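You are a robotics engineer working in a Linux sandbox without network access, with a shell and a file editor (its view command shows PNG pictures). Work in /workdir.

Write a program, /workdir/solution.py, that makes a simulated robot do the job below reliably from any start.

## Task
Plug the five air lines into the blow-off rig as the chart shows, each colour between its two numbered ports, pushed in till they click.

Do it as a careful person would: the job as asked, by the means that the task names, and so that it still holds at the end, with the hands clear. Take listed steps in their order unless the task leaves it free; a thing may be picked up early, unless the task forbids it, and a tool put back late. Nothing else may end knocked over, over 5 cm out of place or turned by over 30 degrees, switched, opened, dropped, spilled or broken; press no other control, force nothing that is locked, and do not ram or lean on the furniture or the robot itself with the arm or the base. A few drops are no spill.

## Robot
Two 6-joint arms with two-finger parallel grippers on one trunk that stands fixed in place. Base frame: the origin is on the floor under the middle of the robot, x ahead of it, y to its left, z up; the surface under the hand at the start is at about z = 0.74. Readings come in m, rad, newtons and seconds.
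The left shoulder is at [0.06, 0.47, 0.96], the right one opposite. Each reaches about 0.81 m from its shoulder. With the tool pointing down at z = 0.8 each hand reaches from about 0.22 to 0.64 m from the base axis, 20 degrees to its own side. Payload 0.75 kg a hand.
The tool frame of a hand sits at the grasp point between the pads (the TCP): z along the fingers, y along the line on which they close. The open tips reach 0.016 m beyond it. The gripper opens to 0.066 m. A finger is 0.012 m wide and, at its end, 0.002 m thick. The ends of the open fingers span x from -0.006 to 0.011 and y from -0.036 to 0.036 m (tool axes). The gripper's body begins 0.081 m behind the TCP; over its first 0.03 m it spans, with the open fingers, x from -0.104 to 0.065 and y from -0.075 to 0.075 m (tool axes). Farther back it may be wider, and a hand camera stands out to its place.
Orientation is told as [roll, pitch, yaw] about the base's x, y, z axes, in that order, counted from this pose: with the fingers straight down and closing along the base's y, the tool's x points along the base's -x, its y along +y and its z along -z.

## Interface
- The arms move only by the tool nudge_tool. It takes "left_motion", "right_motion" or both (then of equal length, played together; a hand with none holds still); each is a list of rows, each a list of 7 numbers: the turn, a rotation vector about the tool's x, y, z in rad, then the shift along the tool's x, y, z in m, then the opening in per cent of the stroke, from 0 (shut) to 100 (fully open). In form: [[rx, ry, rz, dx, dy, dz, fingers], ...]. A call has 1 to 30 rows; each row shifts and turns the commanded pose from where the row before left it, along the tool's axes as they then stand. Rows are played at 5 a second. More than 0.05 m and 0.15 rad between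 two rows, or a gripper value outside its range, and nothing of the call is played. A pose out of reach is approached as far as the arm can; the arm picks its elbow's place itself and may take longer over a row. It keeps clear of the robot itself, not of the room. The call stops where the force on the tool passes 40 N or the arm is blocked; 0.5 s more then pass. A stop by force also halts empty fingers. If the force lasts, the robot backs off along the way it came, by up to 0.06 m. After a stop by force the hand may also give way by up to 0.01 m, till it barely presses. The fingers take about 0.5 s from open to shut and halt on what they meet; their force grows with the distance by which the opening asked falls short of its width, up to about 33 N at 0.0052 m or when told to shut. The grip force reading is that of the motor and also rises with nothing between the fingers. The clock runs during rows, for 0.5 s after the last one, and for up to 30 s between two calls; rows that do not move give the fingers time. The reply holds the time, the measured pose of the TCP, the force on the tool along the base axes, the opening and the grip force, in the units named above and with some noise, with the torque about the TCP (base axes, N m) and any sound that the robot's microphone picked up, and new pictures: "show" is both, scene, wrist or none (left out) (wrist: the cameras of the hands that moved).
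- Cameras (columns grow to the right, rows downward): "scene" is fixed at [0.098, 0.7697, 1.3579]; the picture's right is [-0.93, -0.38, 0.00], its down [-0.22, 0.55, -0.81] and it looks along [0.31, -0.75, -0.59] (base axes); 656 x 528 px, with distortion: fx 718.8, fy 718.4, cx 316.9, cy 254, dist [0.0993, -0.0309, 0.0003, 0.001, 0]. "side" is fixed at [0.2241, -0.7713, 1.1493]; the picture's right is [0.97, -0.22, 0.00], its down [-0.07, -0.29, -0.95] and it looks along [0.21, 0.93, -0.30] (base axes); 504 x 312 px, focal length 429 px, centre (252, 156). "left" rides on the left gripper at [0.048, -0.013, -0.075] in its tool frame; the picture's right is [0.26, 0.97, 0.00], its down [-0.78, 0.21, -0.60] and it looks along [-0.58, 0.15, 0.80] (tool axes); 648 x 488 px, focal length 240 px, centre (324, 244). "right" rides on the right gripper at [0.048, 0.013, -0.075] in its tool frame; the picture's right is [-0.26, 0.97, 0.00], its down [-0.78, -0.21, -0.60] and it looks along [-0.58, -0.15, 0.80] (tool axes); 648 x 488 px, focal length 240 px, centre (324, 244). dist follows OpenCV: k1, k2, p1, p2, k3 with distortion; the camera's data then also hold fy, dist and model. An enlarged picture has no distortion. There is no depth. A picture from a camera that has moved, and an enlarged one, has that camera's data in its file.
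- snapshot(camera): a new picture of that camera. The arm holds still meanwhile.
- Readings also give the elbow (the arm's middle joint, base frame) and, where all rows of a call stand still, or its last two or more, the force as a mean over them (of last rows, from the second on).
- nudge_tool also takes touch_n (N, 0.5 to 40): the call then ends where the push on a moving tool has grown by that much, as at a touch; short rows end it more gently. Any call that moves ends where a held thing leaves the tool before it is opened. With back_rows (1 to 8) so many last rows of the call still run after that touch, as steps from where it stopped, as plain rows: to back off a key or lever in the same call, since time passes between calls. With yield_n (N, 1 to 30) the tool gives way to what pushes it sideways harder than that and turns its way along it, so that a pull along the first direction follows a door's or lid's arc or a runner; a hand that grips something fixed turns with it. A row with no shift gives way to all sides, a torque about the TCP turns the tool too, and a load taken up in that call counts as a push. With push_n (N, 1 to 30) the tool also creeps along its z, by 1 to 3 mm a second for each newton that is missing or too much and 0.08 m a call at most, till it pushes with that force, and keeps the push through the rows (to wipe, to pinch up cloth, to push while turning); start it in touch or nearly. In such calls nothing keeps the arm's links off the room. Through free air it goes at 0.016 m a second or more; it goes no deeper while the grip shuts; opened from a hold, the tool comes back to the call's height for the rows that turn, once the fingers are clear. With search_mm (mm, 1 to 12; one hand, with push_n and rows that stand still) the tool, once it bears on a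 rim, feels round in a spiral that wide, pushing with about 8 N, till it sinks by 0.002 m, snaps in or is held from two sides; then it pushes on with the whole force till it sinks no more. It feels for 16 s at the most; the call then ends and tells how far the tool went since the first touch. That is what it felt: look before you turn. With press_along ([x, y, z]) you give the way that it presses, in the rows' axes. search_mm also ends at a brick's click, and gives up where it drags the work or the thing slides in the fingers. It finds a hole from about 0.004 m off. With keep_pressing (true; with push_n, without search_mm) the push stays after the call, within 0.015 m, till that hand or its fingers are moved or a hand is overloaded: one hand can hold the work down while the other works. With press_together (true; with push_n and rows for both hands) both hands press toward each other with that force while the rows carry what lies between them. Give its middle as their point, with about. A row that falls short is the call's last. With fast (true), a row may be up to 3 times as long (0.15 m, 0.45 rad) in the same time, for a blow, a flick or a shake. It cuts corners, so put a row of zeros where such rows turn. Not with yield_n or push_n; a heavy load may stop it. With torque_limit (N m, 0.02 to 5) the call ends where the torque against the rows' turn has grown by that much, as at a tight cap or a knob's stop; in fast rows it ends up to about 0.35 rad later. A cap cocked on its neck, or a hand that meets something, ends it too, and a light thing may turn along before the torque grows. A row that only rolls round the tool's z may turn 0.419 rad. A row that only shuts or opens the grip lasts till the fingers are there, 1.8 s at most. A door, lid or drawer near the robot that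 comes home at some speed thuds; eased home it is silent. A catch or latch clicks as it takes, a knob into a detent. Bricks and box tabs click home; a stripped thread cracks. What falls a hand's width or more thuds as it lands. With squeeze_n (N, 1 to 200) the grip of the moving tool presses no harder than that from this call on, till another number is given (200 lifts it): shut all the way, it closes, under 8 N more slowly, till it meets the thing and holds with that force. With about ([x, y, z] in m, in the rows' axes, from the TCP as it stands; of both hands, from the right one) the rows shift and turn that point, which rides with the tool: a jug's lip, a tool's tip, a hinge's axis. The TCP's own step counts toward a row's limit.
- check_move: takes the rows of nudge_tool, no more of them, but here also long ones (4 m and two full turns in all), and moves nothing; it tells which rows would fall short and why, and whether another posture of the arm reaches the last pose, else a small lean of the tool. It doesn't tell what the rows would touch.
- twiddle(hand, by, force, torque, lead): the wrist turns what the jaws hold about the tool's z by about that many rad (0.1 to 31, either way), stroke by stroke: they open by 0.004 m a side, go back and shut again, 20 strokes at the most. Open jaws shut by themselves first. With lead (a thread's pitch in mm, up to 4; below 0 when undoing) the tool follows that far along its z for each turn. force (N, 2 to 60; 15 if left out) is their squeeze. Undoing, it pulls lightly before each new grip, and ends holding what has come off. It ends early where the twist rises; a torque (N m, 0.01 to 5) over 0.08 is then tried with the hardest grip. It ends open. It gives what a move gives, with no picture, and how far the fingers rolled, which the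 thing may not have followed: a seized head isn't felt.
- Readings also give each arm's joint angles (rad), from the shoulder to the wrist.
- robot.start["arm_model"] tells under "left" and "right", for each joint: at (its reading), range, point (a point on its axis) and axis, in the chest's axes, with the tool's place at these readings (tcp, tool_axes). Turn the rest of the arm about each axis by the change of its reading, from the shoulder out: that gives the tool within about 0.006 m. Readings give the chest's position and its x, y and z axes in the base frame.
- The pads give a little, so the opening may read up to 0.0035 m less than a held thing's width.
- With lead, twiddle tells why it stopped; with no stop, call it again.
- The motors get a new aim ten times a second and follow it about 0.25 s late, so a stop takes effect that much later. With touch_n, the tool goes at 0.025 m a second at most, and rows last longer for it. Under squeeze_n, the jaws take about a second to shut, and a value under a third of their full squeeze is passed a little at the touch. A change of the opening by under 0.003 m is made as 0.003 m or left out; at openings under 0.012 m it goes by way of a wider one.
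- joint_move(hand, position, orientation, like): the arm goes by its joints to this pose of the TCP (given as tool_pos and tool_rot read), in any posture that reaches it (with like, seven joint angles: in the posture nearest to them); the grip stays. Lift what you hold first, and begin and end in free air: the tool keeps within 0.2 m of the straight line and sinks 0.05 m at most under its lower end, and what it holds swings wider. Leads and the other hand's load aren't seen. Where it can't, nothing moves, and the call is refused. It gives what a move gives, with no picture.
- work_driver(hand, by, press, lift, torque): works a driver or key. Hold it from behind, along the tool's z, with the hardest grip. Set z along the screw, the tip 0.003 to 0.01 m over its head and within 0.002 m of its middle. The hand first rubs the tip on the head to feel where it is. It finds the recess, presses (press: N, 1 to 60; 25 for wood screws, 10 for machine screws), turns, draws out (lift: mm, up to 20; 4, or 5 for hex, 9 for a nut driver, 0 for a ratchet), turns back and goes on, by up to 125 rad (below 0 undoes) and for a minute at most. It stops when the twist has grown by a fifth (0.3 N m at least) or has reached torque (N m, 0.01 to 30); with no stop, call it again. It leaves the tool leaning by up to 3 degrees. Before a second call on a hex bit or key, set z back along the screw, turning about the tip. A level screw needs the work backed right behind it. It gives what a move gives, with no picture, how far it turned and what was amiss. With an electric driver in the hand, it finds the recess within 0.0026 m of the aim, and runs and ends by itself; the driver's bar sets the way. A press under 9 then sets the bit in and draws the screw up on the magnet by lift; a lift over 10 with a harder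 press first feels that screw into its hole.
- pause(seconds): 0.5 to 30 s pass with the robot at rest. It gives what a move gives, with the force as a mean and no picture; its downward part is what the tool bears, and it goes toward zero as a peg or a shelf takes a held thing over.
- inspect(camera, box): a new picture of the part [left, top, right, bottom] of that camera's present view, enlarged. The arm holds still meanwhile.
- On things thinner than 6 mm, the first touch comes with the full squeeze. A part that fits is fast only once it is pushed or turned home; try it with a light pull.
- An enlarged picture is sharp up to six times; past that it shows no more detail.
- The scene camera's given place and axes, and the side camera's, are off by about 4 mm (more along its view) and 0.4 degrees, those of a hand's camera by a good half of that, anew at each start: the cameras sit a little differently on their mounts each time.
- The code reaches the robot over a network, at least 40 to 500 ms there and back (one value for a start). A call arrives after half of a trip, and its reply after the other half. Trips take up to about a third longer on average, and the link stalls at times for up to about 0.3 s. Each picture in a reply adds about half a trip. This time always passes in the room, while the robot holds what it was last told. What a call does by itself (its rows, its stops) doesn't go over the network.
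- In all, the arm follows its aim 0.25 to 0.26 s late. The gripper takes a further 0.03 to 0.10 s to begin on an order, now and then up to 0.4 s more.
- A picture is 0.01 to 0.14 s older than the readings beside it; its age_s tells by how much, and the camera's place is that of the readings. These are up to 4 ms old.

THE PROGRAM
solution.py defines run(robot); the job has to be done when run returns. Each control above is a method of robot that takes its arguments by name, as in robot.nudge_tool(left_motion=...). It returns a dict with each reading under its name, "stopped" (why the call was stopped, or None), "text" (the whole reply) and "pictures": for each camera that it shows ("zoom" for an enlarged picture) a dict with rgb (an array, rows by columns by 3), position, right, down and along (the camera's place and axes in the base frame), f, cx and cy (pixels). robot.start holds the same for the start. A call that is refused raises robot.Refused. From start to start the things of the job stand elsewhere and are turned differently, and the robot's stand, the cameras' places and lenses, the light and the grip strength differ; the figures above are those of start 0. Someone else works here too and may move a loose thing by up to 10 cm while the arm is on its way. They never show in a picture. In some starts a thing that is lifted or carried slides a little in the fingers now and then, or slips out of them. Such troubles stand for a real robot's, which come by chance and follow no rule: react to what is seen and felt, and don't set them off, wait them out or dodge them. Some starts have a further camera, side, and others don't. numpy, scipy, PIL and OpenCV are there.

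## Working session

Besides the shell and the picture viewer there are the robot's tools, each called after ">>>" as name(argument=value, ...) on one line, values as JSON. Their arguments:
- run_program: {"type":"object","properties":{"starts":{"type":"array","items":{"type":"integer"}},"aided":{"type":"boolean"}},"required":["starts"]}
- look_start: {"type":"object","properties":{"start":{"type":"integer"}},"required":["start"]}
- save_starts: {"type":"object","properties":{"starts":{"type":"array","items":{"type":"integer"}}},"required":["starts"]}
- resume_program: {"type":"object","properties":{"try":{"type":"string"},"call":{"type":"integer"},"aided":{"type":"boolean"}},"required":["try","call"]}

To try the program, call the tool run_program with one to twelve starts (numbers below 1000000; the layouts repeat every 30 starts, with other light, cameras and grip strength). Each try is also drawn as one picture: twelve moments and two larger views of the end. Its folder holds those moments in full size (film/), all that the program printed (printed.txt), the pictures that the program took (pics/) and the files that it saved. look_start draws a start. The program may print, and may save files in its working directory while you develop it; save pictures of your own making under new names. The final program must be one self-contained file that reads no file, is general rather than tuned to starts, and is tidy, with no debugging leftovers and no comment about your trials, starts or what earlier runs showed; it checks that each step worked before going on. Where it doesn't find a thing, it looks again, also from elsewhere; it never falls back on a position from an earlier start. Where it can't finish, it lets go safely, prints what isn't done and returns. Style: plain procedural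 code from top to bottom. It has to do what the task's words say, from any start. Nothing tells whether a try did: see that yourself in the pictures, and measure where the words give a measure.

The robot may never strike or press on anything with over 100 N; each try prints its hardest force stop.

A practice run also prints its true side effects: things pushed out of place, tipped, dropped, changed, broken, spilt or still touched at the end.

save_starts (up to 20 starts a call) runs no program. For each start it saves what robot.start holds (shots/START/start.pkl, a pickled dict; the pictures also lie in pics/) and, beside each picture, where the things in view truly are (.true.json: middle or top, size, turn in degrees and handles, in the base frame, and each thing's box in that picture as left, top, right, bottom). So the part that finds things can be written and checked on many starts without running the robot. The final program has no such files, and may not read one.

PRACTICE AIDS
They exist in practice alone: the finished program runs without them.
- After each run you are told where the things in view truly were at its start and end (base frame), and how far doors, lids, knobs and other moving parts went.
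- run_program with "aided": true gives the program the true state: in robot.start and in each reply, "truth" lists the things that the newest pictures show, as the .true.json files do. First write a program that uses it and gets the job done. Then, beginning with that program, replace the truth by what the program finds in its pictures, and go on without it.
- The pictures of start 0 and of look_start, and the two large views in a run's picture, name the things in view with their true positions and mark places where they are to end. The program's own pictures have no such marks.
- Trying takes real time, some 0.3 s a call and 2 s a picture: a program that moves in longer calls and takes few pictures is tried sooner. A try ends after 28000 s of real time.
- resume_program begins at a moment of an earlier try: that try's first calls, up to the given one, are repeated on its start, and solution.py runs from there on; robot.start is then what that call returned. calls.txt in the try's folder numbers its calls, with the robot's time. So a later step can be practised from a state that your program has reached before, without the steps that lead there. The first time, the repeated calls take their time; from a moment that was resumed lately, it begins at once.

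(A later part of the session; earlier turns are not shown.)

```bash
cd /workdir && cat src/f_find.py src/g_reach.py
```

```text
# ---------------------------------------------------------------- finding the loose plugs

def ramp(values, low, high):
    return np.clip((values - low) / (high - low), 0, 1)


def finger_mask(picture, seat):
    """Where the open fingers hide the view."""
    mask = np.zeros(picture["rgb"].shape[:2], np.uint8)
    for side in (1, -1):
        corners = [(x, side * y, z) for z, xs, ys in ((0.016, (-0.006, 0.009), (0.032, 0.037)),
                                                      (-0.045, (-0.032, 0.022), (0.035, 0.09)))
                   for x in xs for y in ys]
        pixels = project(picture, from_camera(seat, corners))
        cv2.fillConvexPoly(mask, cv2.convexHull(np.clip(pixels, -9000, 9000).astype(np.int32)), 1)
    return mask > 0


def tones(picture):
    """Red over green, green over blue and the brightness, all as logarithms."""
    blur = 0.6 * np.sqrt(picture["f"] / 240)
    rgb = np.log(cv2.GaussianBlur(picture["rgb"].astype(np.float32), (0, 0), blur) + 6)
    return np.dstack([rgb[..., 0] - rgb[..., 1], rgb[..., 1] - rgb[..., 2], rgb.max(2)])


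def wide_paints(arm, picture, camera):
    """The paints in a whole picture, nan behind the open fingers. Notes the bench's tones."""
    seen = tones(picture)
    seen[finger_mask(picture, true_seat(arm))] = np.nan
    bench = on_bench(picture, camera, seen, BENCH)[MAP_X < -0.02][:, np.abs(MAP_Y) < 0.31]
    arm["bench"] = np.nanmedian(bench, (0, 1))
    return paints(seen - arm["bench"])


def paints(against_bench):
    """For each pixel, how plainly it shows each line's colour and, last, the brass."""
    red, warm, light = np.moveaxis(against_bench, 2, 0)
    colours = {"green": ramp(-red, 0.15, 0.4) * ramp(warm, -0.35, -0.15),
               "blue": ramp(-warm, 0.4, 0.7) * ramp(-red, 0.25, 0.45),
               "yellow": ramp(warm, 0.12, 0.32) * ramp(red, -0.3, -0.15) * ramp(-red, -0.4, -0.25),
               "red": ramp(red, 0.2, 0.45),
               "black": ramp(-light, 0.25, 0.55) * ramp(-warm, 0.03, 0.15) * ramp(red, -0.45, -0.3)
               * ramp(-red, -0.2, -0.05)}
    colours["black"] *= 1 - cv2.dilate(np.nan_to_num(colours["blue"]), np.ones((3, 3)))
    glint = ramp(light, 0.25, 0.45) * ramp(warm, -0.3, -0.15) * (1 - colours["red"]) * (1 - colours["green"])
    brass = np.maximum(colours["yellow"], glint)
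    return np.dstack([colours[colour] for colour in CHART] + [brass]).astype(np.float32)


def on_bench(picture, camera, image, height):
    """An image as seen from above, at the map's cells."""
    cells = np.dstack(np.meshgrid(MAP_X, MAP_Y, [height], indexing="ij"))
    points = from_camera(camera, cells)
    pixels = np.where(points[..., 2:] > 0.02, project(picture, points), -9)
    return np.dstack([sample(np.ascontiguousarray(layer), pixels) for layer in np.moveaxis(image, 2, 0)])


def painted_cells(picture, camera, shades):
    """For each line's colour, the cells of the map that show it."""
    painted = on_bench(picture, camera, shades, BENCH + 0.004) > 0.6
    cells = np.dstack(np.meshgrid(MAP_X, MAP_Y, indexing="ij"))
    return {colour: cells[painted[..., index]] for index, colour in enumerate(CHART)}


def stencil(yaw, *boxes):
    """A filter that sums up weighed means over boxes (from, to, least and most aside, weight) laid
    out along a plug."""
    cells = np.dstack(np.mgrid[-22:23, -22:23]) * MAP_CELL @ euler("z", yaw)[:2, :2]
    along, aside, total = cells[..., 0], np.abs(cells[..., 1]), 0
    for start, end, inner, outer, weight in boxes:
        inside = np.minimum(np.minimum(along - start, end - along),
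                            np.minimum(aside - inner, outer - aside))
        inside = ramp(inside, -MAP_CELL / 2, MAP_CELL / 2)
        total = total + weight * inside / inside.sum()
    return total.astype(np.float32)


def plug_guesses(layers, colour):
    """The places on a map that look most like a plug of this colour."""
    own, brass = (np.nan_to_num(layers[..., index]) for index in (list(CHART).index(colour), -1))
    yaws, scores = np.arange(-180, 180, 10), []
    for yaw in yaws:
        body = cv2.filter2D(own, -1, stencil(yaw, (-0.014, -0.002, -1, 0.005, 1),
                                             (-0.014, 0.0, 0.012, 0.016, -0.6)))
        front = cv2.filter2D(brass, -1, stencil(yaw, (0.002, 0.010, -1, 0.005, 1),
                                                (0.017, 0.024, 0.007, 0.011, -0.5)))
        ends = cv2.filter2D(own, -1, stencil(yaw, (-0.04, -0.018, -1, 0.003, 1)))
        ends += cv2.filter2D(brass, -1, stencil(yaw, (0.012, 0.022, -1, 0.002, 1),
                                                (0.03, 0.042, -1, 0.004, -1)))
        scores.append(np.sqrt(np.maximum(body, 0) * np.maximum(front, 0)) * (0.7 + 0.2 * ends)
                      * (MAP_X + max(np.cos(np.radians(yaw)) * 0.02, 0.003) < 0.003)[:, None])
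    best, turn = np.max(scores, 0), np.argmax(scores, 0)
    peaks = (best == cv2.dilate(best.astype(np.float32), np.ones((7, 7)))) & (best > 0.4)
    return [lying(MAP_X[i], MAP_Y[j], yaws[turn[i, j]])
            for i, j in sorted(np.argwhere(peaks), key=lambda cell: -best[tuple(cell)])[:8]]


def likeness(picture, shades, camera, plugs, colour):
    """How well the colours in a picture fit a plug at each of these poses (1 at best)."""
    up = unit(from_camera(plugs[len(plugs) // 2], camera[:3, 3]) * [0, 1, 1])
    side, views, own = np.cross(X, up), inverse(camera) @ plugs, list(CHART).index(colour)

    def mean(layer, start, end, radius, angles):
        points = np.array([X * x + radius * (up * np.cos(angle) + side * np.sin(angle))
                           for x in np.linspace(start, end, 5) for angle in np.radians(angles)])
        pixels = project(picture, points @ views[:, :3, :3].swapaxes(1, 2) + views[:, None, :3, 3])
        return np.nan_to_num(sample(np.ascontiguousarray(shades[..., layer]), pixels)).mean((1, 2))

    top, flanks = (-55, -25, 0, 25, 55), (-90, 90)
    hexagons = np.sqrt(mean(own, -0.015, -0.0007, PLUG_FLAT, top) * mean(-1, 0.0007, 0.011, PLUG_FLAT, top))
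    ends = mean(-1, 0.014, 0.0235, 0.002, (-30, 30)) + mean(own, -0.032, -0.018, 0.0015, (-30, 30))
    beside = (mean(own, -0.015, 0, 0.0105, flanks) + mean(-1, 0, 0.0116, 0.0105, flanks)
              + mean(-1, 0.018, 0.026, 0.0055, flanks) + mean(own, -0.032, -0.023, 0.006, flanks)
              + mean(-1, 0.03, 0.038, 0.001, flanks))
    return hexagons * (0.6 + 0.2 * ends) - 0.15 * beside


def best_fit(picture, image, shades, camera, guesses, colour, doubt):
    """The score and the pose of the guess that settles best on the edges and colours."""
    fits = []
    for guess in guesses:
        plug, edges = fit_plug(picture, image, camera, guess, doubt)
        fits.append((edges * likeness(picture, shades, camera, plug[None], colour)[0], plug))
        if fits[-1][0] > 0.55:
            break
    return max(fits, key=lambda fit: fit[0])


def spread_out(guess, *ranges):
    """Poses around a guess, over ranges of shifts along and across it, pitches and yaws."""
    steps = np.mgrid[ranges].reshape(4, -1).T
    trials = np.tile(np.eye(4), (len(steps), 1, 1))
    trials[:, :2, 3], trials[:, :3, :3] = steps[:, :2], euler("yz", steps[:, 2:])
    return guess @ trials


def rolled(guesses):
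    return [guess @ pose(turn=euler("x", roll)) for guess in guesses for roll in (0, 20, -20)]


def fit_lying(picture, image, shades, camera, guess, colour):
    """Settle a guess first by the colours and then by the edges: flat on the bench or, where that
    fits badly, rolled and propped up by the hoses. Gives its score and pose."""
    trials = spread_out(guess, *np.s_[-0.012:0.0121:0.002, -0.008:0.0081:0.002, 0:1, -24:25:6])
    scores = likeness(picture, shades, camera, trials, colour)
    guess = trials[scores.argmax()]
    if scores.max() < 0.3:
        return 0, guess
    flat = best_fit(picture, image, shades, camera, [guess @ pose(X * slip) for slip in (0, 0.0025, -0.0025)],
                    colour, spread_of(0.004, 0.004, 0.0015, 0.06, 0.06, 0.12))
    if flat[0] > 0.45 or scores.max() < 0.4:
        return flat
    sight, guesses = (camera - guess)[:3, 3], [guess]
    for height in (0.005, 0.014, 0.025):
        trials = spread_out(shifted(guess, sight / sight[2] * height),
                            *np.s_[-0.004:0.0041:0.002, -0.002:0.0021:0.002, -36:13:12, -16:17:8])
        guesses.append(trials[likeness(picture, shades, camera, trials, colour).argmax()])
    score, plug = best_fit(picture, image, shades, camera, rolled(guesses), colour,
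                           spread_of(0.005, 0.005, 0.005, 0.12, 0.12, 0.12))
    return (score - 0.07, plug) if score - 0.07 > flat[0] and plug[2, 3] > BENCH + 0.003 else flat


def fit_held(arm, picture, held, colour):
    """How a plug sits between the fingers, in which it may have slid, swung or rolled from the
    given pose. Gives the score and the pose."""
    image, shades, seat = channels(picture), paints(tones(picture) - arm["bench"]), true_seat(arm)
    steps = np.mgrid[-0.012:0.0121:0.0015, -0.006:0.0091:0.0015, -30:31:6].reshape(3, -1).T
    trials = np.tile(held, (len(steps), 1, 1))
    trials[:, [0, 2], 3] += steps[:, :2]
    trials[:, :3, :3] = euler("y", steps[:, 2:]) @ held[:3, :3]
    scores = likeness(picture, shades, seat, trials, colour)
    scores -= 0.02 * np.linalg.norm(steps / [0.01, 0.01, 20], axis=1)
    return best_fit(picture, image, shades, seat, rolled([held, *trials[np.argsort(-scores)[:9:3]]]), colour,
                    spread_of(0.004, 0.001, 0.004, 0.1, 0.15, 0.1))


def fit_in_port(arm, picture, camera, port):
    """The score of a plug of the right colour in a port, and how deep it is."""
    image, shades = channels(picture), paints(tones(picture) - arm["bench"])
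    trials = np.array([pose([0, PORT_Y[port], 0], euler("y", -droop)) @ pose(X * (depth - PLUG_TIP))
                       for depth in np.arange(0.002, 0.0151, 0.001) for droop in (0, 2, 4)])
    scores = likeness(picture, shades, camera, trials, COLOUR[port])
    guesses = rolled([in_port(port), *trials[np.argsort(-scores)[:9:3]]])
    score, plug = best_fit(picture, image, shades, camera, guesses, COLOUR[port],
                           spread_of(0.003, 0.0005, 0.0005, 0.15, 0.02, 0.02))
    return score, placed(plug, X * PLUG_TIP)[0]


def body_line(plug, start=-0.014, end=0.011):
    return placed(plug, np.outer(np.linspace(start, end, 8), X))[:, :2]


def nearest(points, others):
    return np.linalg.norm(points[:, None] - others, axis=2).min(initial=1)


def distinct(plugs):
    """The best of all findings that take up the same room."""
    kept = []
    for plug in sorted(plugs, key=lambda plug: -plug["score"]):
        if all(nearest(body_line(plug["pose"]), body_line(other["pose"])) > 0.009 for other in kept):
            kept.append(plug)
    return kept


def find_plugs(picture, camera, shades, colours, near=None):
    """The loose plugs of these colours in a picture, or only those near a place."""
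    image, layers, found = channels(picture), on_bench(picture, camera, shades, BENCH + 0.01), []
    for colour in colours:
        for guess in plug_guesses(layers, colour):
            if near is not None and np.linalg.norm((guess - near)[:2, 3]) > 0.06:
                continue
            for turn in (0, 180) if colour == "yellow" else (0,):
                score, plug = fit_lying(picture, image, shades, camera, guess @ pose(turn=euler("z", turn)), colour)
                if score > 0.15 and body_line(plug, PLUG_BOOT, PLUG_TIP)[:, 0].max() < 0.007:
                    found.append({"colour": colour, "pose": plug, "score": score})
    return distinct(found)


# ---------------------------------------------------------------- what each arm can reach

def heading(plug):
    return np.degrees(np.arctan2(plug[1, 0], plug[0, 0]))


def lying(x, y, yaw):
    return pose([x, y, BENCH + PLUG_FLAT], euler("z", yaw))


def in_port(port, depth=HOME_DEPTH, roll=0.0):
    return pose([depth - PLUG_TIP, PORT_Y[port], 0], euler("x", roll))


def grasp_pose(plug, tilt, skew=0.0, at=GRIP_AT):
    """The tool's pose with the fingertips on both sides of a plug: on the bench, unless the plug is
    propped up. With skew, the shutting fingers turn the plug by so many degrees."""
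    pitch = np.degrees(np.arcsin(plug[2, 0]))
    follow = np.clip(pitch - np.clip(pitch, -5, 5), -10, max(45 - tilt, 0))
    tool = hand_pose([0, 0, 0], tilt + follow, heading(plug) + skew)
    heel = placed(plug, X * at)
    heel[2] = max(heel[2] - 0.0095, BENCH + 0.0003)
    return shifted(tool, heel - placed(tool, FINGER_HEEL))


def usual_hold(tilt):
    """A plug's pose in the hand that has taken it with this tilt."""
    return inverse(grasp_pose(lying(0, 0, 0), tilt)) @ lying(0, 0, 0)


def pushing_hold(tilt):
    """A plug's pose against the hand whose fingers stand astride its boot, behind its hexagon."""
    tool = hand_pose([0, 0, 0], tilt)
    return inverse(shifted(tool, [PLUG_BACK, 0, -0.0035] - placed(tool, FINGER_TOE)))


def carrying_pose(held, plug):
    """The tool's pose that gives a held plug this place and axis; the plug's roll is the hand's."""
    axis = held[:3, 0]
    across = unit(Y - axis * axis[1])
    return plug @ inverse(pose(held[:3, 3], np.array([axis, across, np.cross(axis, across)]).T))


def hand_outline():
    """Points on the edges of the hand with the fingers ajar, in the tool's frame."""
    edges = (((-0.003, 0.012, 0.016), (-0.029, 0.011, -0.047)),
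             ((-0.003, 0.013, 0.016), (-0.029, 0.038, -0.047)),
             ((0.008, 0.013, 0.016), (0.028, 0.038, -0.047)),
             ((-0.022, 0.075, -0.078), (0.022, 0.075, -0.078)),
             ((-0.035, 0.075, -0.098), (-0.102, 0.02, -0.103)),
             ((0.045, 0.035, -0.076), (0.066, 0.035, -0.097)))
    half = np.concatenate([np.linspace(a, b, 12) for a, b in edges])
    return np.r_[half, half * [1, -1, 1]]


HAND_OUTLINE = hand_outline()


def room(tool, done):
    """How far the hand is from the rig, its gauge and the plugs in their ports."""
    x, y, z = placed(tool, HAND_OUTLINE).T
    gaps = [np.maximum(-x, z - 0.055), np.max([0.008 - x, 0.22 - y, z - 0.09], 0)]
    gaps += [np.linalg.norm([np.minimum(x + 0.027, 0), y - PORT_Y[port], z], axis=0) - PLUG_CORNER
             for port in done]
    return np.min(gaps)


def strain(arm, tool):
    """How awkward a pose is: near the shoulder's stop, or with the elbow or the wrist straight."""
    joints = joints_for(arm, tool, EASY_JOINTS)
    if joints is None or joints[1] > arm["range"][1, 1] - 0.035 or joints[4] < 0.2:
        return np.inf
    return 3 * max(1.2 - joints[2], 0) + 4 * max(0.5 - joints[4], 0)


def grasp_strain(arm, tool, done):
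    gap = room(tool, done)
    return np.inf if gap < 0.002 else 0.3 * strain(arm, tool) + 100 * max(0.007 - gap, 0)


def best_roll(arm, held, port):
    """The strain and the hand's roll with which an arm best puts a held plug into a port."""
    options = []
    for roll in -arm["side"] * np.array([0, 12, 22, 32]):
        tool = carrying_pose(held, in_port(port, CATCH_DEPTH, roll))
        options.append((strain(arm, tool) + (roll / 55) ** 2 if room(tool, ()) > 0.002 else np.inf, roll))
    return min(options)


def port_strains(arm):
    """For each tilt and port, the strain of plugging in."""
    return {(tilt, port): best_roll(arm, usual_hold(tilt), port)[0] + (tilt / 20 - 1.1) ** 2
            for tilt in TILTS for port in PORT_Y}


def direct_way(arms, plug, port, done):
    """The best way for one hand to take a plug straight to a port."""
    best = {"cost": np.inf}
    for skew, arm, tilt in itertools.product(SKEWS, arms, TILTS):
        cost = arm["strains"][tilt, port] + abs(skew) / 35
        if cost < best["cost"]:
            cost += grasp_strain(arm, grasp_pose(plug, tilt, skew), done)
        if cost < best["cost"]:
            best = {"cost": cost, "kind": "plug", "port": port, "arm": arm, "tilt": tilt, "skew": skew}
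    return best


# ---------------------------------------------------------------- what to do next

def hose_from(port, other_y, finished):
    """Where the hose from a port will lie, with the line's other end at other_y."""
    parts = np.linspace(0, 1, 24)
    depth = 0.185 - 0.15 * abs(other_y - PORT_Y[port]) if finished else 0.19
    bend = np.interp(parts, (0, 0.1, 0.35, 0.65, 0.9, 1), (0, 0.01, 0.1, 0.25, 0.365, 0.5))
    return np.c_[-0.036 - depth * parts, PORT_Y[port] + (other_y - PORT_Y[port]) * bend]


def covered(plug, hose):
    return ramp(-nearest(body_line(plug, -0.018, 0.022), hose), -0.03, -0.01)


def shut_in(plug, port):
    """How much a plug in this port would keep the fingers from a lying plug (0 to 1)."""
    grip = placed(plug, X * GRIP_AT)
    return ramp(grip[0], -0.065, -0.05) * ramp(-abs(grip[1] - PORT_Y[port]), -0.05, -0.035)


def share_out(plugs, done):
    """Which loose plug goes to which port: of a line's two, the left one to the left port."""
    shares = {}
    for colour, ports in CHART.items():
        ports = [port for port in ports if port not in done]
        poses = [plug["pose"] for plug in plugs if plug["colour"] == colour][:len(ports)]
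        if len(poses) < len(ports) and poses:
            ports = [min(ports, key=lambda port: abs(PORT_Y[port] - poses[0][1, 3]))]
        shares.update(zip(ports, sorted(poses, key=lambda plug: -placed(plug, -0.03 * X)[1])))
    return shares


def order_costs(shares, done):
    """For each port, the trouble still to come if it is filled next and the rest in the best order.
    Hoses should not come to lie over loose plugs, and a line's first move should spread its ends,
    or else it shoves the other end about."""
    def other_y(port):
        return shares[MATE[port]][1, 3] if MATE[port] in shares else PORT_Y[MATE[port]]

    harm = {(port, filled, finished): 3 * shut_in(plug, filled) + (filled != MATE[port]) * covered(
        plug, hose_from(filled, PORT_Y[MATE[filled]] if finished else other_y(filled), finished))
        for port, plug in shares.items() for filled in shares for finished in (False, True)}
    shove = {port: 1.5 * ramp((plug[1, 3] - PORT_Y[port]) * np.sign(MATE[port] - port), -0.02, 0.02)
             for port, plug in shares.items()}

    @functools.lru_cache(None)
    def costs(filled):
        ready = filled | done
        return {port: sum(harm[port, other, MATE[other] in ready] + 0.02 * (MATE[other] not in ready)
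                          for other in filled) + (MATE[port] not in ready) * shove[port]
                + min(costs(filled | {port}).values(), default=0)
                for port in shares if port not in filled}

    return costs(frozenset())


def obstacles(shares, port, clutter, more=()):
    """A search tree over all that lies on the bench besides this port's line."""
    things = [body_line(other, -0.03, PLUG_TIP) for key, other in shares.items() if key != port]
    things += [cells for colour, cells in clutter.items() if colour != COLOUR[port]]
    return cKDTree(np.concatenate([*things, *more, [[1, 1]]]))


def way_to_lay(arms, shares, port, done, clutter, coming=None):
    """The best way to lay a plug on a free spot from which one hand takes it to its port, also once
    the port called coming is filled. The springy hose decides which way it will point there."""
    plug, filled = shares[port], done | {coming} - {None}
    hoses = [hose_from(coming, PORT_Y[MATE[coming]], MATE[coming] in done)] if coming else []
    things = obstacles(shares, port, clutter, hoses)
    anchor, bend = shares.get(MATE[port], in_port(MATE[port]))[:2, 3], placed(plug, -0.14 * X)
    spots = []
    for x, y in np.mgrid[-0.15:-0.06:0.02, -0.32:0.33:0.016].reshape(2, -1).T:
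        spot = lying(x, y, 0.5 * np.degrees(np.arctan2(y - bend[1], max(x - bend[0], 0.05))))
        gap = things.query(body_line(spot, -0.02, 0.022))[0].min()
        closing = (y - plug[1, 3]) * np.sign(port - MATE[port])
        way = np.linalg.norm((spot - plug)[:2, 3])
        if np.linalg.norm(anchor - [x, y]) < 0.33 and way > 0.03:
            spots.append((50 * max(0.03 - gap, 0) + 3 * way + 8 * max(closing, 0), spot))
    grasps = [(grasp_strain(arm, grasp_pose(plug, tilt, skew), done) + abs(skew) / 35
               + (tilt / 20 - 1) ** 2, arm, tilt, skew)
              for arm in arms for tilt in (10, 20, 30, 40) for skew in SKEWS]
    grasps = sorted((grasp for grasp in grasps if np.isfinite(grasp[0])), key=lambda grasp: grasp[0])
    best = {"cost": np.inf}
    for cost, spot in sorted(spots, key=lambda spot: spot[0]):
        if not grasps or cost + grasps[0][0] > best["cost"]:
            break
        near = [arm for arm in arms if arm["side"] * (spot - arm["base"])[1, 3] > -0.12]
        cost += direct_way(near, shifted(spot, 0.01 * X), port, filled)["cost"]
        for first, arm, tilt, skew in grasps:
            if cost + first < best["cost"] and any(arm is other for other in near):
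                total = cost + first + grasp_strain(arm, grasp_pose(spot, tilt), done)
                if total < best["cost"]:
                    best = {"cost": total, "kind": "lay", "port": port, "arm": arm, "tilt": tilt,
                            "skew": skew, "spot": spot}
    return best


def follow_hose(plug, cells):
    """Poses along the hose behind a plug, each pointing toward the plug."""
    point, way, poses = placed(plug, X * PLUG_BACK)[:2], -unit(plug[:2, 0]), []
    for index in range(10):
        offsets = cells - point
        ahead = (np.abs(np.linalg.norm(offsets, axis=1) - 0.011) < 0.005) & (unit(offsets) @ way > 0.8)
        seen = index > 0 and ahead.sum() >= 3
        way = unit(offsets[ahead].mean(0)) if seen else way
        point = point + 0.009 * way
        if seen:
            poses.append(lying(*point, np.degrees(np.arctan2(-way[1], -way[0]))))
    return poses


def way_to_tug(arms, shares, port, done, clutter, tries):
    """The best way to pull a plug into the open by its hose; each try takes it at another place."""
    plug, things, best = shares[port], obstacles(shares, port, clutter), {"cost": np.inf}
    for hose in follow_hose(plug, clutter[COLOUR[port]]):
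        behind_plug = np.linalg.norm((hose - plug)[:2, 3])
        first = (20 * abs(behind_plug - (0.04, 0.07, 0.055)[tries % 3])
                 + 80 * max(0.02 - things.query(hose[:2, 3])[0], 0))
        spot = lying(np.clip(hose[0, 3] - 0.06, -0.17, -0.09 - behind_plug), hose[1, 3], 0.3 * heading(hose))
        for arm, tilt, skew in itertools.product(arms, (10, 25, 40), (0, -30, 30)):
            cost = first + abs(skew) / 35 + abs(tilt - 20) / 50
            if cost < best["cost"]:
                cost += grasp_strain(arm, grasp_pose(hose, tilt, skew, 0.005), done)
            if cost < best["cost"] and np.isfinite(strain(arm, grasp_pose(spot, tilt))):
                best = {"cost": cost, "kind": "tug", "port": port, "arm": arm, "tilt": tilt,
                        "skew": skew, "hose": hose, "spot": spot}
    return best


def way_for(arms, shares, port, done, clutter, tries):
    """The best next move for one plug. tries counts its moves so far that did not end in the port."""
    way = direct_way(arms, shares[port], port, done)
    easiest = min(arm["strains"][tilt, port] for arm in arms for tilt in TILTS)
    if way["cost"] > easiest + 1 + 0.5 * tries:
        other = way_to_lay(arms, shares, port, done, clutter)
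        way = other if other["cost"] + 0.3 + 0.5 * tries < way["cost"] else way
    if way["cost"] > easiest + 5 or tries % 3 == 2 and tries > 2:
        other = way_to_tug(arms, shares, port, done, clutter, tries)
        way = other if np.isfinite(other["cost"]) else way
    return way


def next_move(arms, shares, done, clutter, tries):
    """The move to make next, or None if no plug can be taken."""
    costs = order_costs(shares, done)
    for port in sorted(shares, key=lambda port: costs[port] + 0.5 * max(tries[port] - 2, 0)):
        way = way_for(arms, shares, port, done, clutter, tries[port])
        if not np.isfinite(way["cost"]):
            continue
        for other, plug in shares.items():
            if way["kind"] == "plug" and other != port and shut_in(plug, port) > 0.4 and tries[other] < 2:
                clearing = way_to_lay(arms, shares, other, done, clutter, port)
                if np.isfinite(clearing["cost"]):
                    return clearing
        return way
    return None
```

```bash
cd /workdir && cat src/h_hand.py src/m_main.py src/trace.py && cat dev.py summ.py
```

```text
# ---------------------------------------------------------------- looking about

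def snapshot(robot, arm):
    return robot.snapshot(camera=arm["hand"])["pictures"][arm["hand"]]


def across(arm, distance):
    """The y that lies so far to the arm's side of the robot's middle."""
    return arm["base"][1, 3] + arm["side"] * distance


def fly(robot, arm, tool):
    """Go to a pose with the hand empty and open: up and back, across, and down."""
    here = true_tool(arm)
    way = [tool]
    if np.linalg.norm((here - tool)[:2, 3]) > 0.03:
        way = [shifted(end, [min(-0.04 - end[0, 3], 0), 0, max(0.05 - end[2, 3], 0)])
               for end in (here, tool)] + way
    if not travel(robot, arm, way, 100, 0.04):
        raise Trouble("the %s hand was stopped on its way" % arm["hand"])


def lookout(arm, distance=0.3, x=-0.155, z=0.2):
    return hand_pose([x, across(arm, distance), z], 10, -10 * arm["side"])


def calibrate(robot, arm):
    """Learn an arm's errors by looking at the rig from several poses."""
    views = ((-0.12, 0.10, 0.05, 33, 0, -8), (-0.08, 0.03, 0.04, 25, -10, -15),
             (-0.12, 0.16, 0.06, 15, 20, 0), (-0.08, 0.24, 0.04, 22, -15, 0))
    seen, fingers = 0, False
    for x, y, z, tilt, yaw, roll in views * 2:
        view = hand_pose([x, across(arm, y), z], tilt, arm["side"] * yaw, arm["side"] * roll)
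        travel(robot, arm, [view], 100, 0.04)
        picture = snapshot(robot, arm)
        fingers = fingers or locate_fingers(arm, picture)
        seen += locate_camera(arm, picture, search=seen < 2)[1]
        if seen == len(views):
            return
    raise Trouble("the %s hand does not see the rig" % arm["hand"])


def survey(robot, arms, done):
    """Look over the bench, from more places while a plug is missing. The first arm may be anywhere,
    the second is at its lookout, where both end. Gives each open port's plug and each colour's
    cells on the map."""
    first, second = arms
    colours = [colour for colour, ports in CHART.items() if not done.issuperset(ports)]
    rounds = (((first, 0.06, -0.155, 0.2), (first, 0.3, -0.155, 0.2), (second, 0.3, -0.155, 0.2)),
              ((second, 0.06, -0.13, 0.11), (second, 0.2, -0.13, 0.11)),
              ((first, 0.06, -0.13, 0.11), (first, 0.2, -0.13, 0.11)),
              ((second, 0.06, -0.25, 0.2), (second, 0.36, -0.2, 0.2)),
              ((first, 0.06, -0.25, 0.2), (first, 0.36, -0.2, 0.2)))
    plugs, painted = [], np.zeros((len(MAP_X), len(MAP_Y), len(CHART) + 1), bool)
    for views in rounds:
        for arm, *place in views:
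            go_to(robot, arm, lookout(arm, *place))
            picture = snapshot(robot, arm)
            camera = locate_camera(arm, picture)[0]
            shades = wide_paints(arm, picture, camera)
            found = find_plugs(picture, camera, shades, colours)
            trace("survey", arm, picture, camera=camera, found=found, truth=TRUTH[-1])
            plugs = distinct(plugs + found)
            painted |= on_bench(picture, camera, shades, BENCH + 0.004) > 0.6
        go_to(robot, arm, lookout(arm))
        if all(sum(plug["colour"] == colour and plug["score"] > 0.36 for plug in plugs)
               >= len(set(CHART[colour]) - done) for colour in colours):
            break
        say("look again", [(p["colour"], round(p["score"], 2)) for p in plugs])
    cells = np.dstack(np.meshgrid(MAP_X, MAP_Y, indexing="ij"))
    return share_out(plugs, done), {colour: cells[painted[..., index]] for index, colour in enumerate(CHART)}


def go_to(robot, arm, tool):
    if np.linalg.norm((true_tool(arm) - tool)[:3, 3]) > 0.02:
        fly(robot, arm, tool)


# ---------------------------------------------------------------- handling one plug

def plug_box(plug):
    return placed(plug, [[x, y, z] for x in (-0.028, 0.03) for y in (-0.012, 0.012) for z in (-0.01, 0.01)])


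def port_box(port):
    return np.array([[0, PORT_Y[port] + y, z] for y in (-0.03, 0.03) for z in (-0.04, 0.035)])


def look_at_held(robot, arm, colour, held, port=None):
    """Measure how the plug sits in the hand and, before a port, where the hand is."""
    points = plug_box(true_tool(arm) @ held)
    if port:
        points = np.r_[points, port_box(port)]
    picture = close_look(robot, arm, points)
    if port:
        locate_camera(arm, picture)
    score, new = fit_held(arm, picture, held, colour)
    trace("held", arm, picture, camera=true_seat(arm), plug=new, score=score, before=held, port=port, colour=colour)
    say(" held", round(score, 2), mm(change_to(held, new)[:3]), deg(change_to(held, new)[3:]), [(int(e["count"]), round(float(e["share"]), 2), mm(e["change"][:3])) for e in LOG[-2:-1] if e["tag"] == "rig"], "tip", mm(placed(true_tool(arm) @ new, X * PLUG_TIP) - [0, PORT_Y.get(port, 0), 0]), deg((true_tool(arm) @ new)[1:3, 0]))
    if score < 0.22:
        raise Trouble("the plug sits badly in the hand")
    return new


def look_at_port(robot, arm, port):
    """How deep the right plug is in a port; None if it is not there."""
    picture = close_look(robot, arm, np.r_[plug_box(in_port(port, CATCH_DEPTH)), port_box(port)])
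    camera = locate_camera(arm, picture)[0]
    score, depth = fit_in_port(arm, picture, camera, port)
    trace("port", arm, picture, camera=camera, score=score, depth=depth, port=port)
    say(" port", port, round(score, 2), mm(depth))
    return depth if score > 0.12 else None


def behind(tool, back, up):
    """A pose drawn back along the hand's forward line and raised."""
    return shifted(tool, back * np.cross(Z, tool[:3, 1]) + up * Z)


def lower(robot, arm, tool):
    """Bring the fingertips down to where this pose has them."""
    goal = placed(tool, FINGER_HEEL)
    for steps in (3, 1, 1):
        glide(robot, arm, FINGER_HEEL, goal, steps)
        if np.linalg.norm(placed(true_tool(arm), FINGER_HEEL) - goal) < 0.002:
            break


def pick(robot, arm, colour, plug, tilt, skew):
    """Take a lying plug by its coloured hexagon. The fingers come shut and open just over it, which
    parts the hoses that lie there, and they draw it back before they lift it. Gives its pose in
    the hand."""
    fly(robot, arm, behind(grasp_pose(plug, tilt, skew), 0.03, 0.055))
    picture = snapshot(robot, arm)
    camera = locate_camera(arm, picture)[0]
    found = find_plugs(picture, camera, wide_paints(arm, picture, camera), [colour], plug)
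    trace("lying", arm, picture, camera=camera, found=found, colour=colour, before=plug, truth=TRUTH[-1])
    found = [one for one in found if np.linalg.norm((one["pose"] - plug)[:2, 3]) < 0.015
             and one["pose"][:3, 0] @ plug[:3, 0] > 0.9]
    if not found:
        raise Trouble("the plug is not where it was seen")
    say(" lying", round(found[0]["score"], 2), mm(change_to(plug, found[0]["pose"])[:3]), deg(change_to(plug, found[0]["pose"])[3:]))
    plug = found[0]["pose"]
    grasp = grasp_pose(plug, tilt, skew)
    set_grip(robot, arm, 8)
    travel(robot, arm, [behind(grasp, 0.012, 0.028), behind(grasp, 0, 0.02)], stride=0.015, onward=-Z)
    glide(robot, arm, FINGER_HEEL, placed(grasp, FINGER_HEEL) + 0.0175 * Z, 1)
    say(" over", mm(change_to(grasp, true_tool(arm))[:3]))
    set_grip(robot, arm, AJAR + abs(skew) / 4)
    lower(robot, arm, grasp)
    say(" at grasp", mm(change_to(grasp, true_tool(arm))[:3]), deg(change_to(grasp, true_tool(arm))[3:]), arm["reply"][arm["hand"] + "_wrist_force"])
    held = inverse(true_tool(arm)) @ lying(*plug[:2, 3], heading(plug) + skew) if skew else inverse(true_tool(arm)) @ plug
    held[1, 3] = 0
    width = set_grip(robot, arm, 0)
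    say(" width", width, arm["reply"][arm["hand"] + "_grip_force"])
    if not 0.0105 < width < 0.0175:
        trace("missed", arm, snapshot(robot, arm))
        raise Trouble("the fingers missed the plug")
    back = shifted(behind(true_tool(arm), 0.025, 0.008), X * min(-0.05 - plug[0, 3], 0))
    if not travel(robot, arm, [back, shifted(back, 0.05 * Z)]):
        raise Trouble("the plug slipped while it was lifted")
    return look_at_held(robot, arm, colour, held)


def ease_off(robot, arm, onward=np.zeros(3)):
    """Take the load off the joints, and lead them for the way that the hand goes next."""
    easy = leading(arm, arm["joints"], straight(arm, onward))
    send(robot, arm, line_between(forward(arm, arm["aim"])[0], forward(arm, easy)[0], 0.015))


def let_go(robot, arm):
    """Open the fingers a little and draw them out along their length."""
    ease_off(robot, arm)
    set_grip(robot, arm, AJAR + 5)
    tool = true_tool(arm)
    travel(robot, arm, [shifted(tool, -0.02 * tool[:3, 2]), shifted(tool, 0.03 * Z - 0.03 * tool[:3, 2])])


def lay_down(robot, arm, held, spot):
    tool = carrying_pose(held, spot)
    tool = shifted(tool, Z * max(BENCH + 0.001 - placed(tool, FINGER_HEEL)[2], 0.001))
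    if not travel(robot, arm, [shifted(tool, 0.055 * Z), shifted(tool, 0.015 * Z)]):
        raise Trouble("the plug slipped while it was carried")
    lower(robot, arm, tool)
    let_go(robot, arm)


def tip_offset(arm, held, port):
    """Where the plug's tip is from the middle of the port's mouth."""
    return placed(true_tool(arm) @ held, X * PLUG_TIP) - [0, PORT_Y[port], 0]


def line_up(robot, arm, held, port):
    """Bring the tip just before the port, looking on the way. Gives the plug's pose in the hand."""
    cost, roll = best_roll(arm, held, port)
    if not np.isfinite(cost):
        raise Trouble("the port is out of reach as the plug sits")
    way = [shifted(carrying_pose(held, in_port(port, -0.05, roll)), 0.025 * Z),
           carrying_pose(held, in_port(port, -0.022, roll))]
    if not travel(robot, arm, way, onward=X):
        raise Trouble("the plug slipped while it was carried")
    say(" roll", roll, round(cost, 2), np.round(arm["joints"], 2).tolist())
    for depth, steps in ((-0.01, 2), (-0.003, 2)):
        held = look_at_held(robot, arm, COLOUR[port], held, port)
        if not glide(robot, arm, placed(held, X * PLUG_TIP), np.array([depth, PORT_Y[port], 0]), steps):
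            raise Trouble("the plug slipped before the port")
    return look_at_held(robot, arm, COLOUR[port], held, port)


def press(robot, arm, held, port, force):
    """Push harder by so many newtons, and steer the plug back on the port's axis. The soft joints
    need their aims changed by the shift and by what the force bends them."""
    aside = tip_offset(arm, held, port) * [0, 1, 1]
    turn, rates = arm["base"][:3, :3].T, forward(arm, arm["joints"])[1]
    shift, force = turn @ (0.0003 * force * X - 0.7 * aside), turn @ (force * X - 800 * aside)
    change = np.linalg.solve(rates, np.r_[shift, 0, 0, 0]) + rates[:3].T @ force / STIFFNESS
    way = line_between(forward(arm, arm["aim"])[0], forward(arm, arm["aim"] + change)[0], 0.04)
    return send(robot, arm, way, rest=2, loaded=True)


def feed_in(robot, arm, held, port):
    """Feed a held plug into its port as far as the catch, and leave it there."""
    for _ in range(2):
        held = line_up(robot, arm, held, port)
        show(arm, held, port, "start")
        for depth in (0.001, 0.004):
            slide(robot, arm, (X * depth - tip_offset(arm, held, port)) * [1, 0.7, 0.7], loaded=True, rest=2)
            show(arm, held, port, "in")
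        for _ in range(5):
            moving = press(robot, arm, held, port, 2.5)
            show(arm, held, port, "feed")
            if not moving or tip_offset(arm, held, port)[0] > CATCH_DEPTH - 0.0005:
                break
        if tip_offset(arm, held, port)[0] > 0.005:
            return let_go(robot, arm)
        say("NOENTRY", port)
        ease_off(robot, arm, -X)
        glide(robot, arm, placed(held, X * PLUG_TIP), np.array([-0.012, PORT_Y[port], 0]), 5)
        held = look_at_held(robot, arm, COLOUR[port], held, port)
    raise Trouble("the plug did not go into its port")


def get_behind(robot, arm, held, port):
    """Bring the open fingers down astride the hose of the plug in a port. Gives the plug's depth,
    or None if it is not there."""
    roll = best_roll(arm, held, port)[1]
    way = [shifted(carrying_pose(held, in_port(port, -0.028, roll)), 0.025 * Z),
           shifted(carrying_pose(held, in_port(port, -0.01, roll)), 0.002 * Z)]
    if not travel(robot, arm, way, AJAR + 10, onward=X):
        raise Trouble("the hand was stopped behind the plug")
    show(arm, held, port, "back")
    depth = look_at_port(robot, arm, port)
    if depth is not None and depth < HOME_DEPTH - 0.002:
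        glide(robot, arm, placed(held, X * PLUG_TIP), np.array([0.001, PORT_Y[port], 0]), 3)
        show(arm, held, port, "near")
    return depth


def push_home(robot, arm, port):
    """Push on the back of the plug's hexagon, harder and harder, till it clicks. Held in the grip
    it would bind in the port or slide. Tells whether the plug is still in the port."""
    held = pushing_hold(22)
    for step in (3, 4, 7, 9):
        depth = get_behind(robot, arm, held, port)
        if depth is None or depth > HOME_DEPTH - 0.002:
            let_go(robot, arm)
            return depth is not None
        if np.linalg.norm(tip_offset(arm, held, port)[1:]) < 0.003:
            set_grip(robot, arm, ASTRIDE)
            glide(robot, arm, placed(held, X * PLUG_TIP), np.array([CATCH_DEPTH - 0.001, PORT_Y[port], 0]), 2)
            show(arm, held, port, "touch")
            for _ in range(28 // step):
                moving = press(robot, arm, held, port, step)
                show(arm, held, port, "push%d" % (step * (_ + 1)))
                if "snap" in arm["reply"]["text"]:
                    let_go(robot, arm)
                    return True
                if not moving or tip_offset(arm, held, port)[0] > HOME_DEPTH + 0.004:
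                    break
        say("NOCLICK", port)
        let_go(robot, arm)
    return True


def empty_hand(robot, arm):
    """After a mishap, put down on the bench whatever the hand still holds, and rise."""
    tool = true_tool(arm)
    if arm["grip"] == 0 and arm["reply"][arm["hand"] + "_grip_width"] > 0.002:
        height = placed(tool, FINGER_HEEL)[2] - BENCH
        if height > 0.02:
            back = shifted(tool, X * min(-0.1 - tool[0, 3], 0))
            travel(robot, arm, [back, shifted(back, Z * (0.01 - height))])
    let_go(robot, arm)


# ---------------------------------------------------------------- the job

def get_ready(robot):
    """Find the rig, learn both arms' errors and leave them at their lookouts."""
    start = robot.start
    arms = [new_arm(start, hand) for hand in ("left", "right")]
    rig, score = search_rig([start["pictures"][name] for name in ("scene", "side") if name in start["pictures"]])
    say(rig[:3, 3], score)
    trace("base", rig=rig)
    for arm in arms:
        arm["base"] = inverse(rig)
        take_readings(arm, start)
        arm["aim"] = arm["joints"]
    for arm in arms:
        fly(robot, arm, lookout(arm))
    for arm in arms:
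        calibrate(robot, arm)
        fly(robot, arm, lookout(arm))
        arm["strains"] = port_strains(arm)
    return arms


def plug_all(robot, arms, done):
    mishaps = dict.fromkeys(PORT_Y, 0)
    for turn in range(30):
        if len(done) == len(PORT_Y):
            break
        shares, clutter = survey(robot, arms, done)
        move = next_move(arms, shares, done, clutter, mishaps)
        if move is None:
            say("TROUBLE no move", {k: mm(p[:2, 3]) + [int(heading(p))] for k, p in shares.items()})
            break
        port, arm, tilt, skew, spot = move
        arms.sort(key=lambda other: other is not arm)
        say("==", turn, COLOUR[port], port, arm["hand"], tilt, skew, mm(shares[port][:2, 3]), int(heading(shares[port])), "relay to %s" % (mm(spot[:2, 3]) + [int(heading(spot))]) if spot is not None else "", "t", arm["reply"]["time"], "call", CALLS[0])
        trace("turn", arms=copy.deepcopy([{k: v for k, v in a.items() if k not in ("lens", "reply")} for a in arms]), shares=shares, done=set(done), clutter=clutter, mishaps=dict(mishaps), call=CALLS[0], move=(port, arm["hand"], tilt, skew, spot))
        try:
            held = pick(robot, arm, COLOUR[port], shares[port], tilt, skew)
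            if spot is None:
                feed_in(robot, arm, held, port)
                done.add(port)
                if not push_home(robot, arm, port):
                    done.remove(port)
                    raise Trouble("the plug did not stay in its port")
            else:
                lay_down(robot, arm, held, spot)
        except Trouble as trouble:
            say("TROUBLE", turn, port, trouble)
            mishaps[port] += 1
            empty_hand(robot, arm)
            if mishaps[port] > 3:
                break
    fly(robot, arms[0], lookout(arms[0]))


def job(robot):
    done = set()
    arms = get_ready(robot)
    plug_all(robot, arms, done)
    for arm in arms:
        for distance in (0.06, 0.26):
            fly(robot, arm, lookout(arm, distance, -0.1, 0.11))
            for port in PORT_Y:
                if abs(PORT_Y[port] - across(arm, distance)) < 0.13: look_at_port(robot, arm, port)
        fly(robot, arm, lookout(arm))
    say("END", sorted(set(PORT_Y) - done), "t", arms[0]["reply"]["time"])

import pickle, time
np.set_printoptions(precision=4, suppress=True, linewidth=170)
LOG = []
def trace(tag, arm=None, picture=None, **info):
    if picture is not None:
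        picture = {k: v for k, v in picture.items() if k != "rgb"} | {"png": cv2.imencode(".png", picture["rgb"])[1] if not LOG or not any(e["picture"] is not None and e["picture"].get("id") is picture["rgb"] for e in LOG[-8:]) else None, "id": picture["rgb"]}
    if arm is not None:
        arm = {k: (v.copy() if isinstance(v, np.ndarray) else v) for k, v in arm.items() if k not in ("lens", "reply")} | {"text": arm["reply"]["text"], "time": arm["reply"].get("time")}
        if tag == "send": arm = {k: arm[k] for k in ("hand", "joints", "aim", "text", "time", "grip")}
    LOG.append(dict(tag=tag, arm=arm, picture=picture, **info))
    for e in LOG[-10:-9]:
        if e["picture"]: e["picture"].pop("id", None)
def dump():
    for e in LOG:
        if e["picture"]: e["picture"].pop("id", None)
    pickle.dump(LOG, open("log.pkl", "wb"))
def mm(v): return np.round(np.array(v) * 1000, 1).tolist()
def deg(v): return np.round(np.degrees(v), 1).tolist()
SAID = []
def say(*a): SAID.append(" ".join(map(str, a))); trace("say", text=SAID[-1])
import copy
TRUTH, CALLS = [None], [0]
def show(arm, held, port, tag):
    r, h = arm["reply"], arm["hand"]
    say("  ", tag, mm(tip_offset(arm, held, port)), deg((true_tool(arm) @ held)[1:3, 0]), r.get(h + "_mean force") or r[h + "_wrist_force"], r[h + "_moment"], mm(arm["aim"] - arm["joints"]), (r["stopped"] or "")[:70], [l for l in r["text"].split("\n") if l.startswith("heard")])
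class Watch:
    def __init__(self, robot): self.robot = robot; self.start = robot.start; self.Refused = robot.Refused
    def __getattr__(self, name):
        def call(**k):
            r = getattr(self.robot, name)(**k); CALLS[0] += 1
            if r.get("truth"): TRUTH[0] = [t for t in r["truth"] if t["name"].endswith("plug")]
            if r.get("stopped"): say("  STOP", name, r["stopped"][:150])
            return r
        return call
def run(robot):
    try: job(Watch(robot))
    finally:
        dump()
        open("say.txt", "w").write("\n".join(SAID))
        print("; ".join(l[:70] for l in SAID if l.startswith(("TROUBLE", "NOCLICK", "NOENTRY", "END"))))
from solution import *
import solution as S
def load_log(run):
    L=pickle.load(open(f'runs/{run}/log.pkl','rb')); last=None
    for e in L:
        p=e['picture']
        if p is not None:
            if p.get('png') is not None: last=p['png']
            else: p['png']=last
    return L
def pic(e):
    p=dict(e['picture']); p['rgb']=cv2.imdecode(p['png'],1); return p
def view(p,text='',flip=True):
    im=(p['rgb'] if isinstance(p,dict) else p)[...,::-1]
    im=(im[::-1,::-1] if flip else im).copy(); cv2.putText(im,text,(5,20),0,0.6,(0,255,255),2); return im
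def montage(ims,cols,path='v/a.png',scale=1):
    ims=[cv2.resize(i,(ims[0].shape[1],ims[0].shape[0])) for i in ims]
    while len(ims)%cols: ims.append(ims[0]*0)
    m=np.vstack([np.hstack(ims[i:i+cols]) for i in range(0,len(ims),cols)])
    cv2.imwrite(path,cv2.resize(m,None,fx=scale,fy=scale,interpolation=cv2.INTER_AREA))
def turns(L):
    out=[]
    for e in L:
        if e['tag']=='say' and e['text'].startswith('== '): out.append([])
        if out: out[-1].append(e)
    return out
def ortho(p,camera,z=BENCH+0.008,xs=(0.01,-0.27),ys=(0.42,-0.42),step=0.001):
    x,y=np.meshgrid(np.arange(xs[0],xs[1],-step),np.arange(ys[0],ys[1],-step),indexing='ij')
    px=project(p,from_camera(camera,np.dstack([x,y,x*0+z])))
    return cv2.remap(p['rgb'],px.astype(np.float32),None,cv2.INTER_LINEAR)
def true_rig(rig):
    return pose([0.5435 if rig[0,3]>0.52 else 0.4935, round((rig[1,3]-0.008)/0.05)*0.05+0.008, BENCH_IN_BASE-BENCH])
def true_plugs(truth,rig):
    return [(t['name'].split()[0],inverse(true_rig(rig))@pose(t['centre'],euler('z',t['yaw']-90))@pose(-0.0015*X)) for t in truth if t['name'].endswith('plug')]
PAL=np.array([[0,200,0],[30,90,255],[255,230,0],[255,0,0],[255,255,255]],np.float32)
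def paint_im(l):
    im=np.clip(np.nan_to_num(l[...,:5])@PAL,0,255); im[np.isnan(l[...,0])]=70; return im.astype(np.uint8)
def held_im(e,text=''):
    p=pic(e); im=p['rgb'].copy(); cam=e['camera']; plug=e['plug']
    pts=plug_edges(from_camera(plug,cam[:3,3]))[0]
    for u in project(p,placed(inverse(cam)@plug,pts)): cv2.circle(im,(int(u[0]),int(u[1])),2,(255,0,255),-1)
    return view(im,text or '%.2f'%e['score'])
def turn_views(run,which,tags=('lying','held','missed','port')):
    T=turns(load_log(run)); ims=[]
    for k in which:
        for e in T[k]:
            if e['tag'] in tags:
                ims.append(held_im(e,'%d held %.2f'%(k,e['score'])) if e['tag']=='held' else view(pic(e),'%d %s'%(k,e['tag'])))
    return ims
def top(run,k,scale=1):
    """mosaic from above of the survey before turn k"""
    L=load_log(run); n=-1; S=[]
    for e in L:
        if e['tag']=='survey': S.append(e)
        if e['tag']=='say' and e['text'].startswith('== '):
            n+=1
            if n==k: break
            S=[]
    acc=0; w=0
    for e in S[:3]:
        p=pic(e); m=(~finger_mask(p,true_seat(e['arm']))).astype(np.float32)
        o=ortho(p,e['camera']).astype(np.float32); mm_=ortho(dict(p,rgb=m),e['camera'])
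        y=np.arange(0.42,-0.42,-0.001)[:o.shape[1]]; wt=(mm_>0.99)*np.exp(-np.abs(y-e['camera'][1,3])/0.012)[None]
        acc=acc+o*wt[...,None]; w=w+wt
    return view((acc/(w[...,None]+1e-30)).astype(np.uint8),'%s turn %d'%(run,k),flip=False)
import sys,re
for r in sys.argv[1:]:
    t=open(f'/workdir/runs/{r}/say.txt').read(); print(r)
    for b in t.split('\n== ')[1:]:
        L=b.split('\n'); h=L[0].split(); out=' '.join(h[:5])[:24]+(' relay' if 'relay' in L[0] else '')
        prev=None
        for l in L[1:]:
            w=l.split()
            if not w: continue
            if w[0]=='port': out+=' P%s:%s/%s'%(w[1],w[2],w[3])
            elif w[0]=='feed': prev='f'+w[1][1:-1]
            elif w[0].startswith('push'):
                if 'snap' in l: out+=' +'+w[0][4:]
                last=w[0][4:]+'@'+w[1][1:-1]
            elif w[0]=='NOCLICK': out+=' NO('+globals().get('last','')+')'
            elif w[0] in('STOP','NOENTRY'): out+=' '+w[0]
            elif w[0]=='TROUBLE': out+=' !'+' '.join(w[3:])[:30]
            elif w[0]=='look': out+=' L'
            elif w[0]=='back' and prev: out+=' '+prev; prev=None
        print('  ',out)
```

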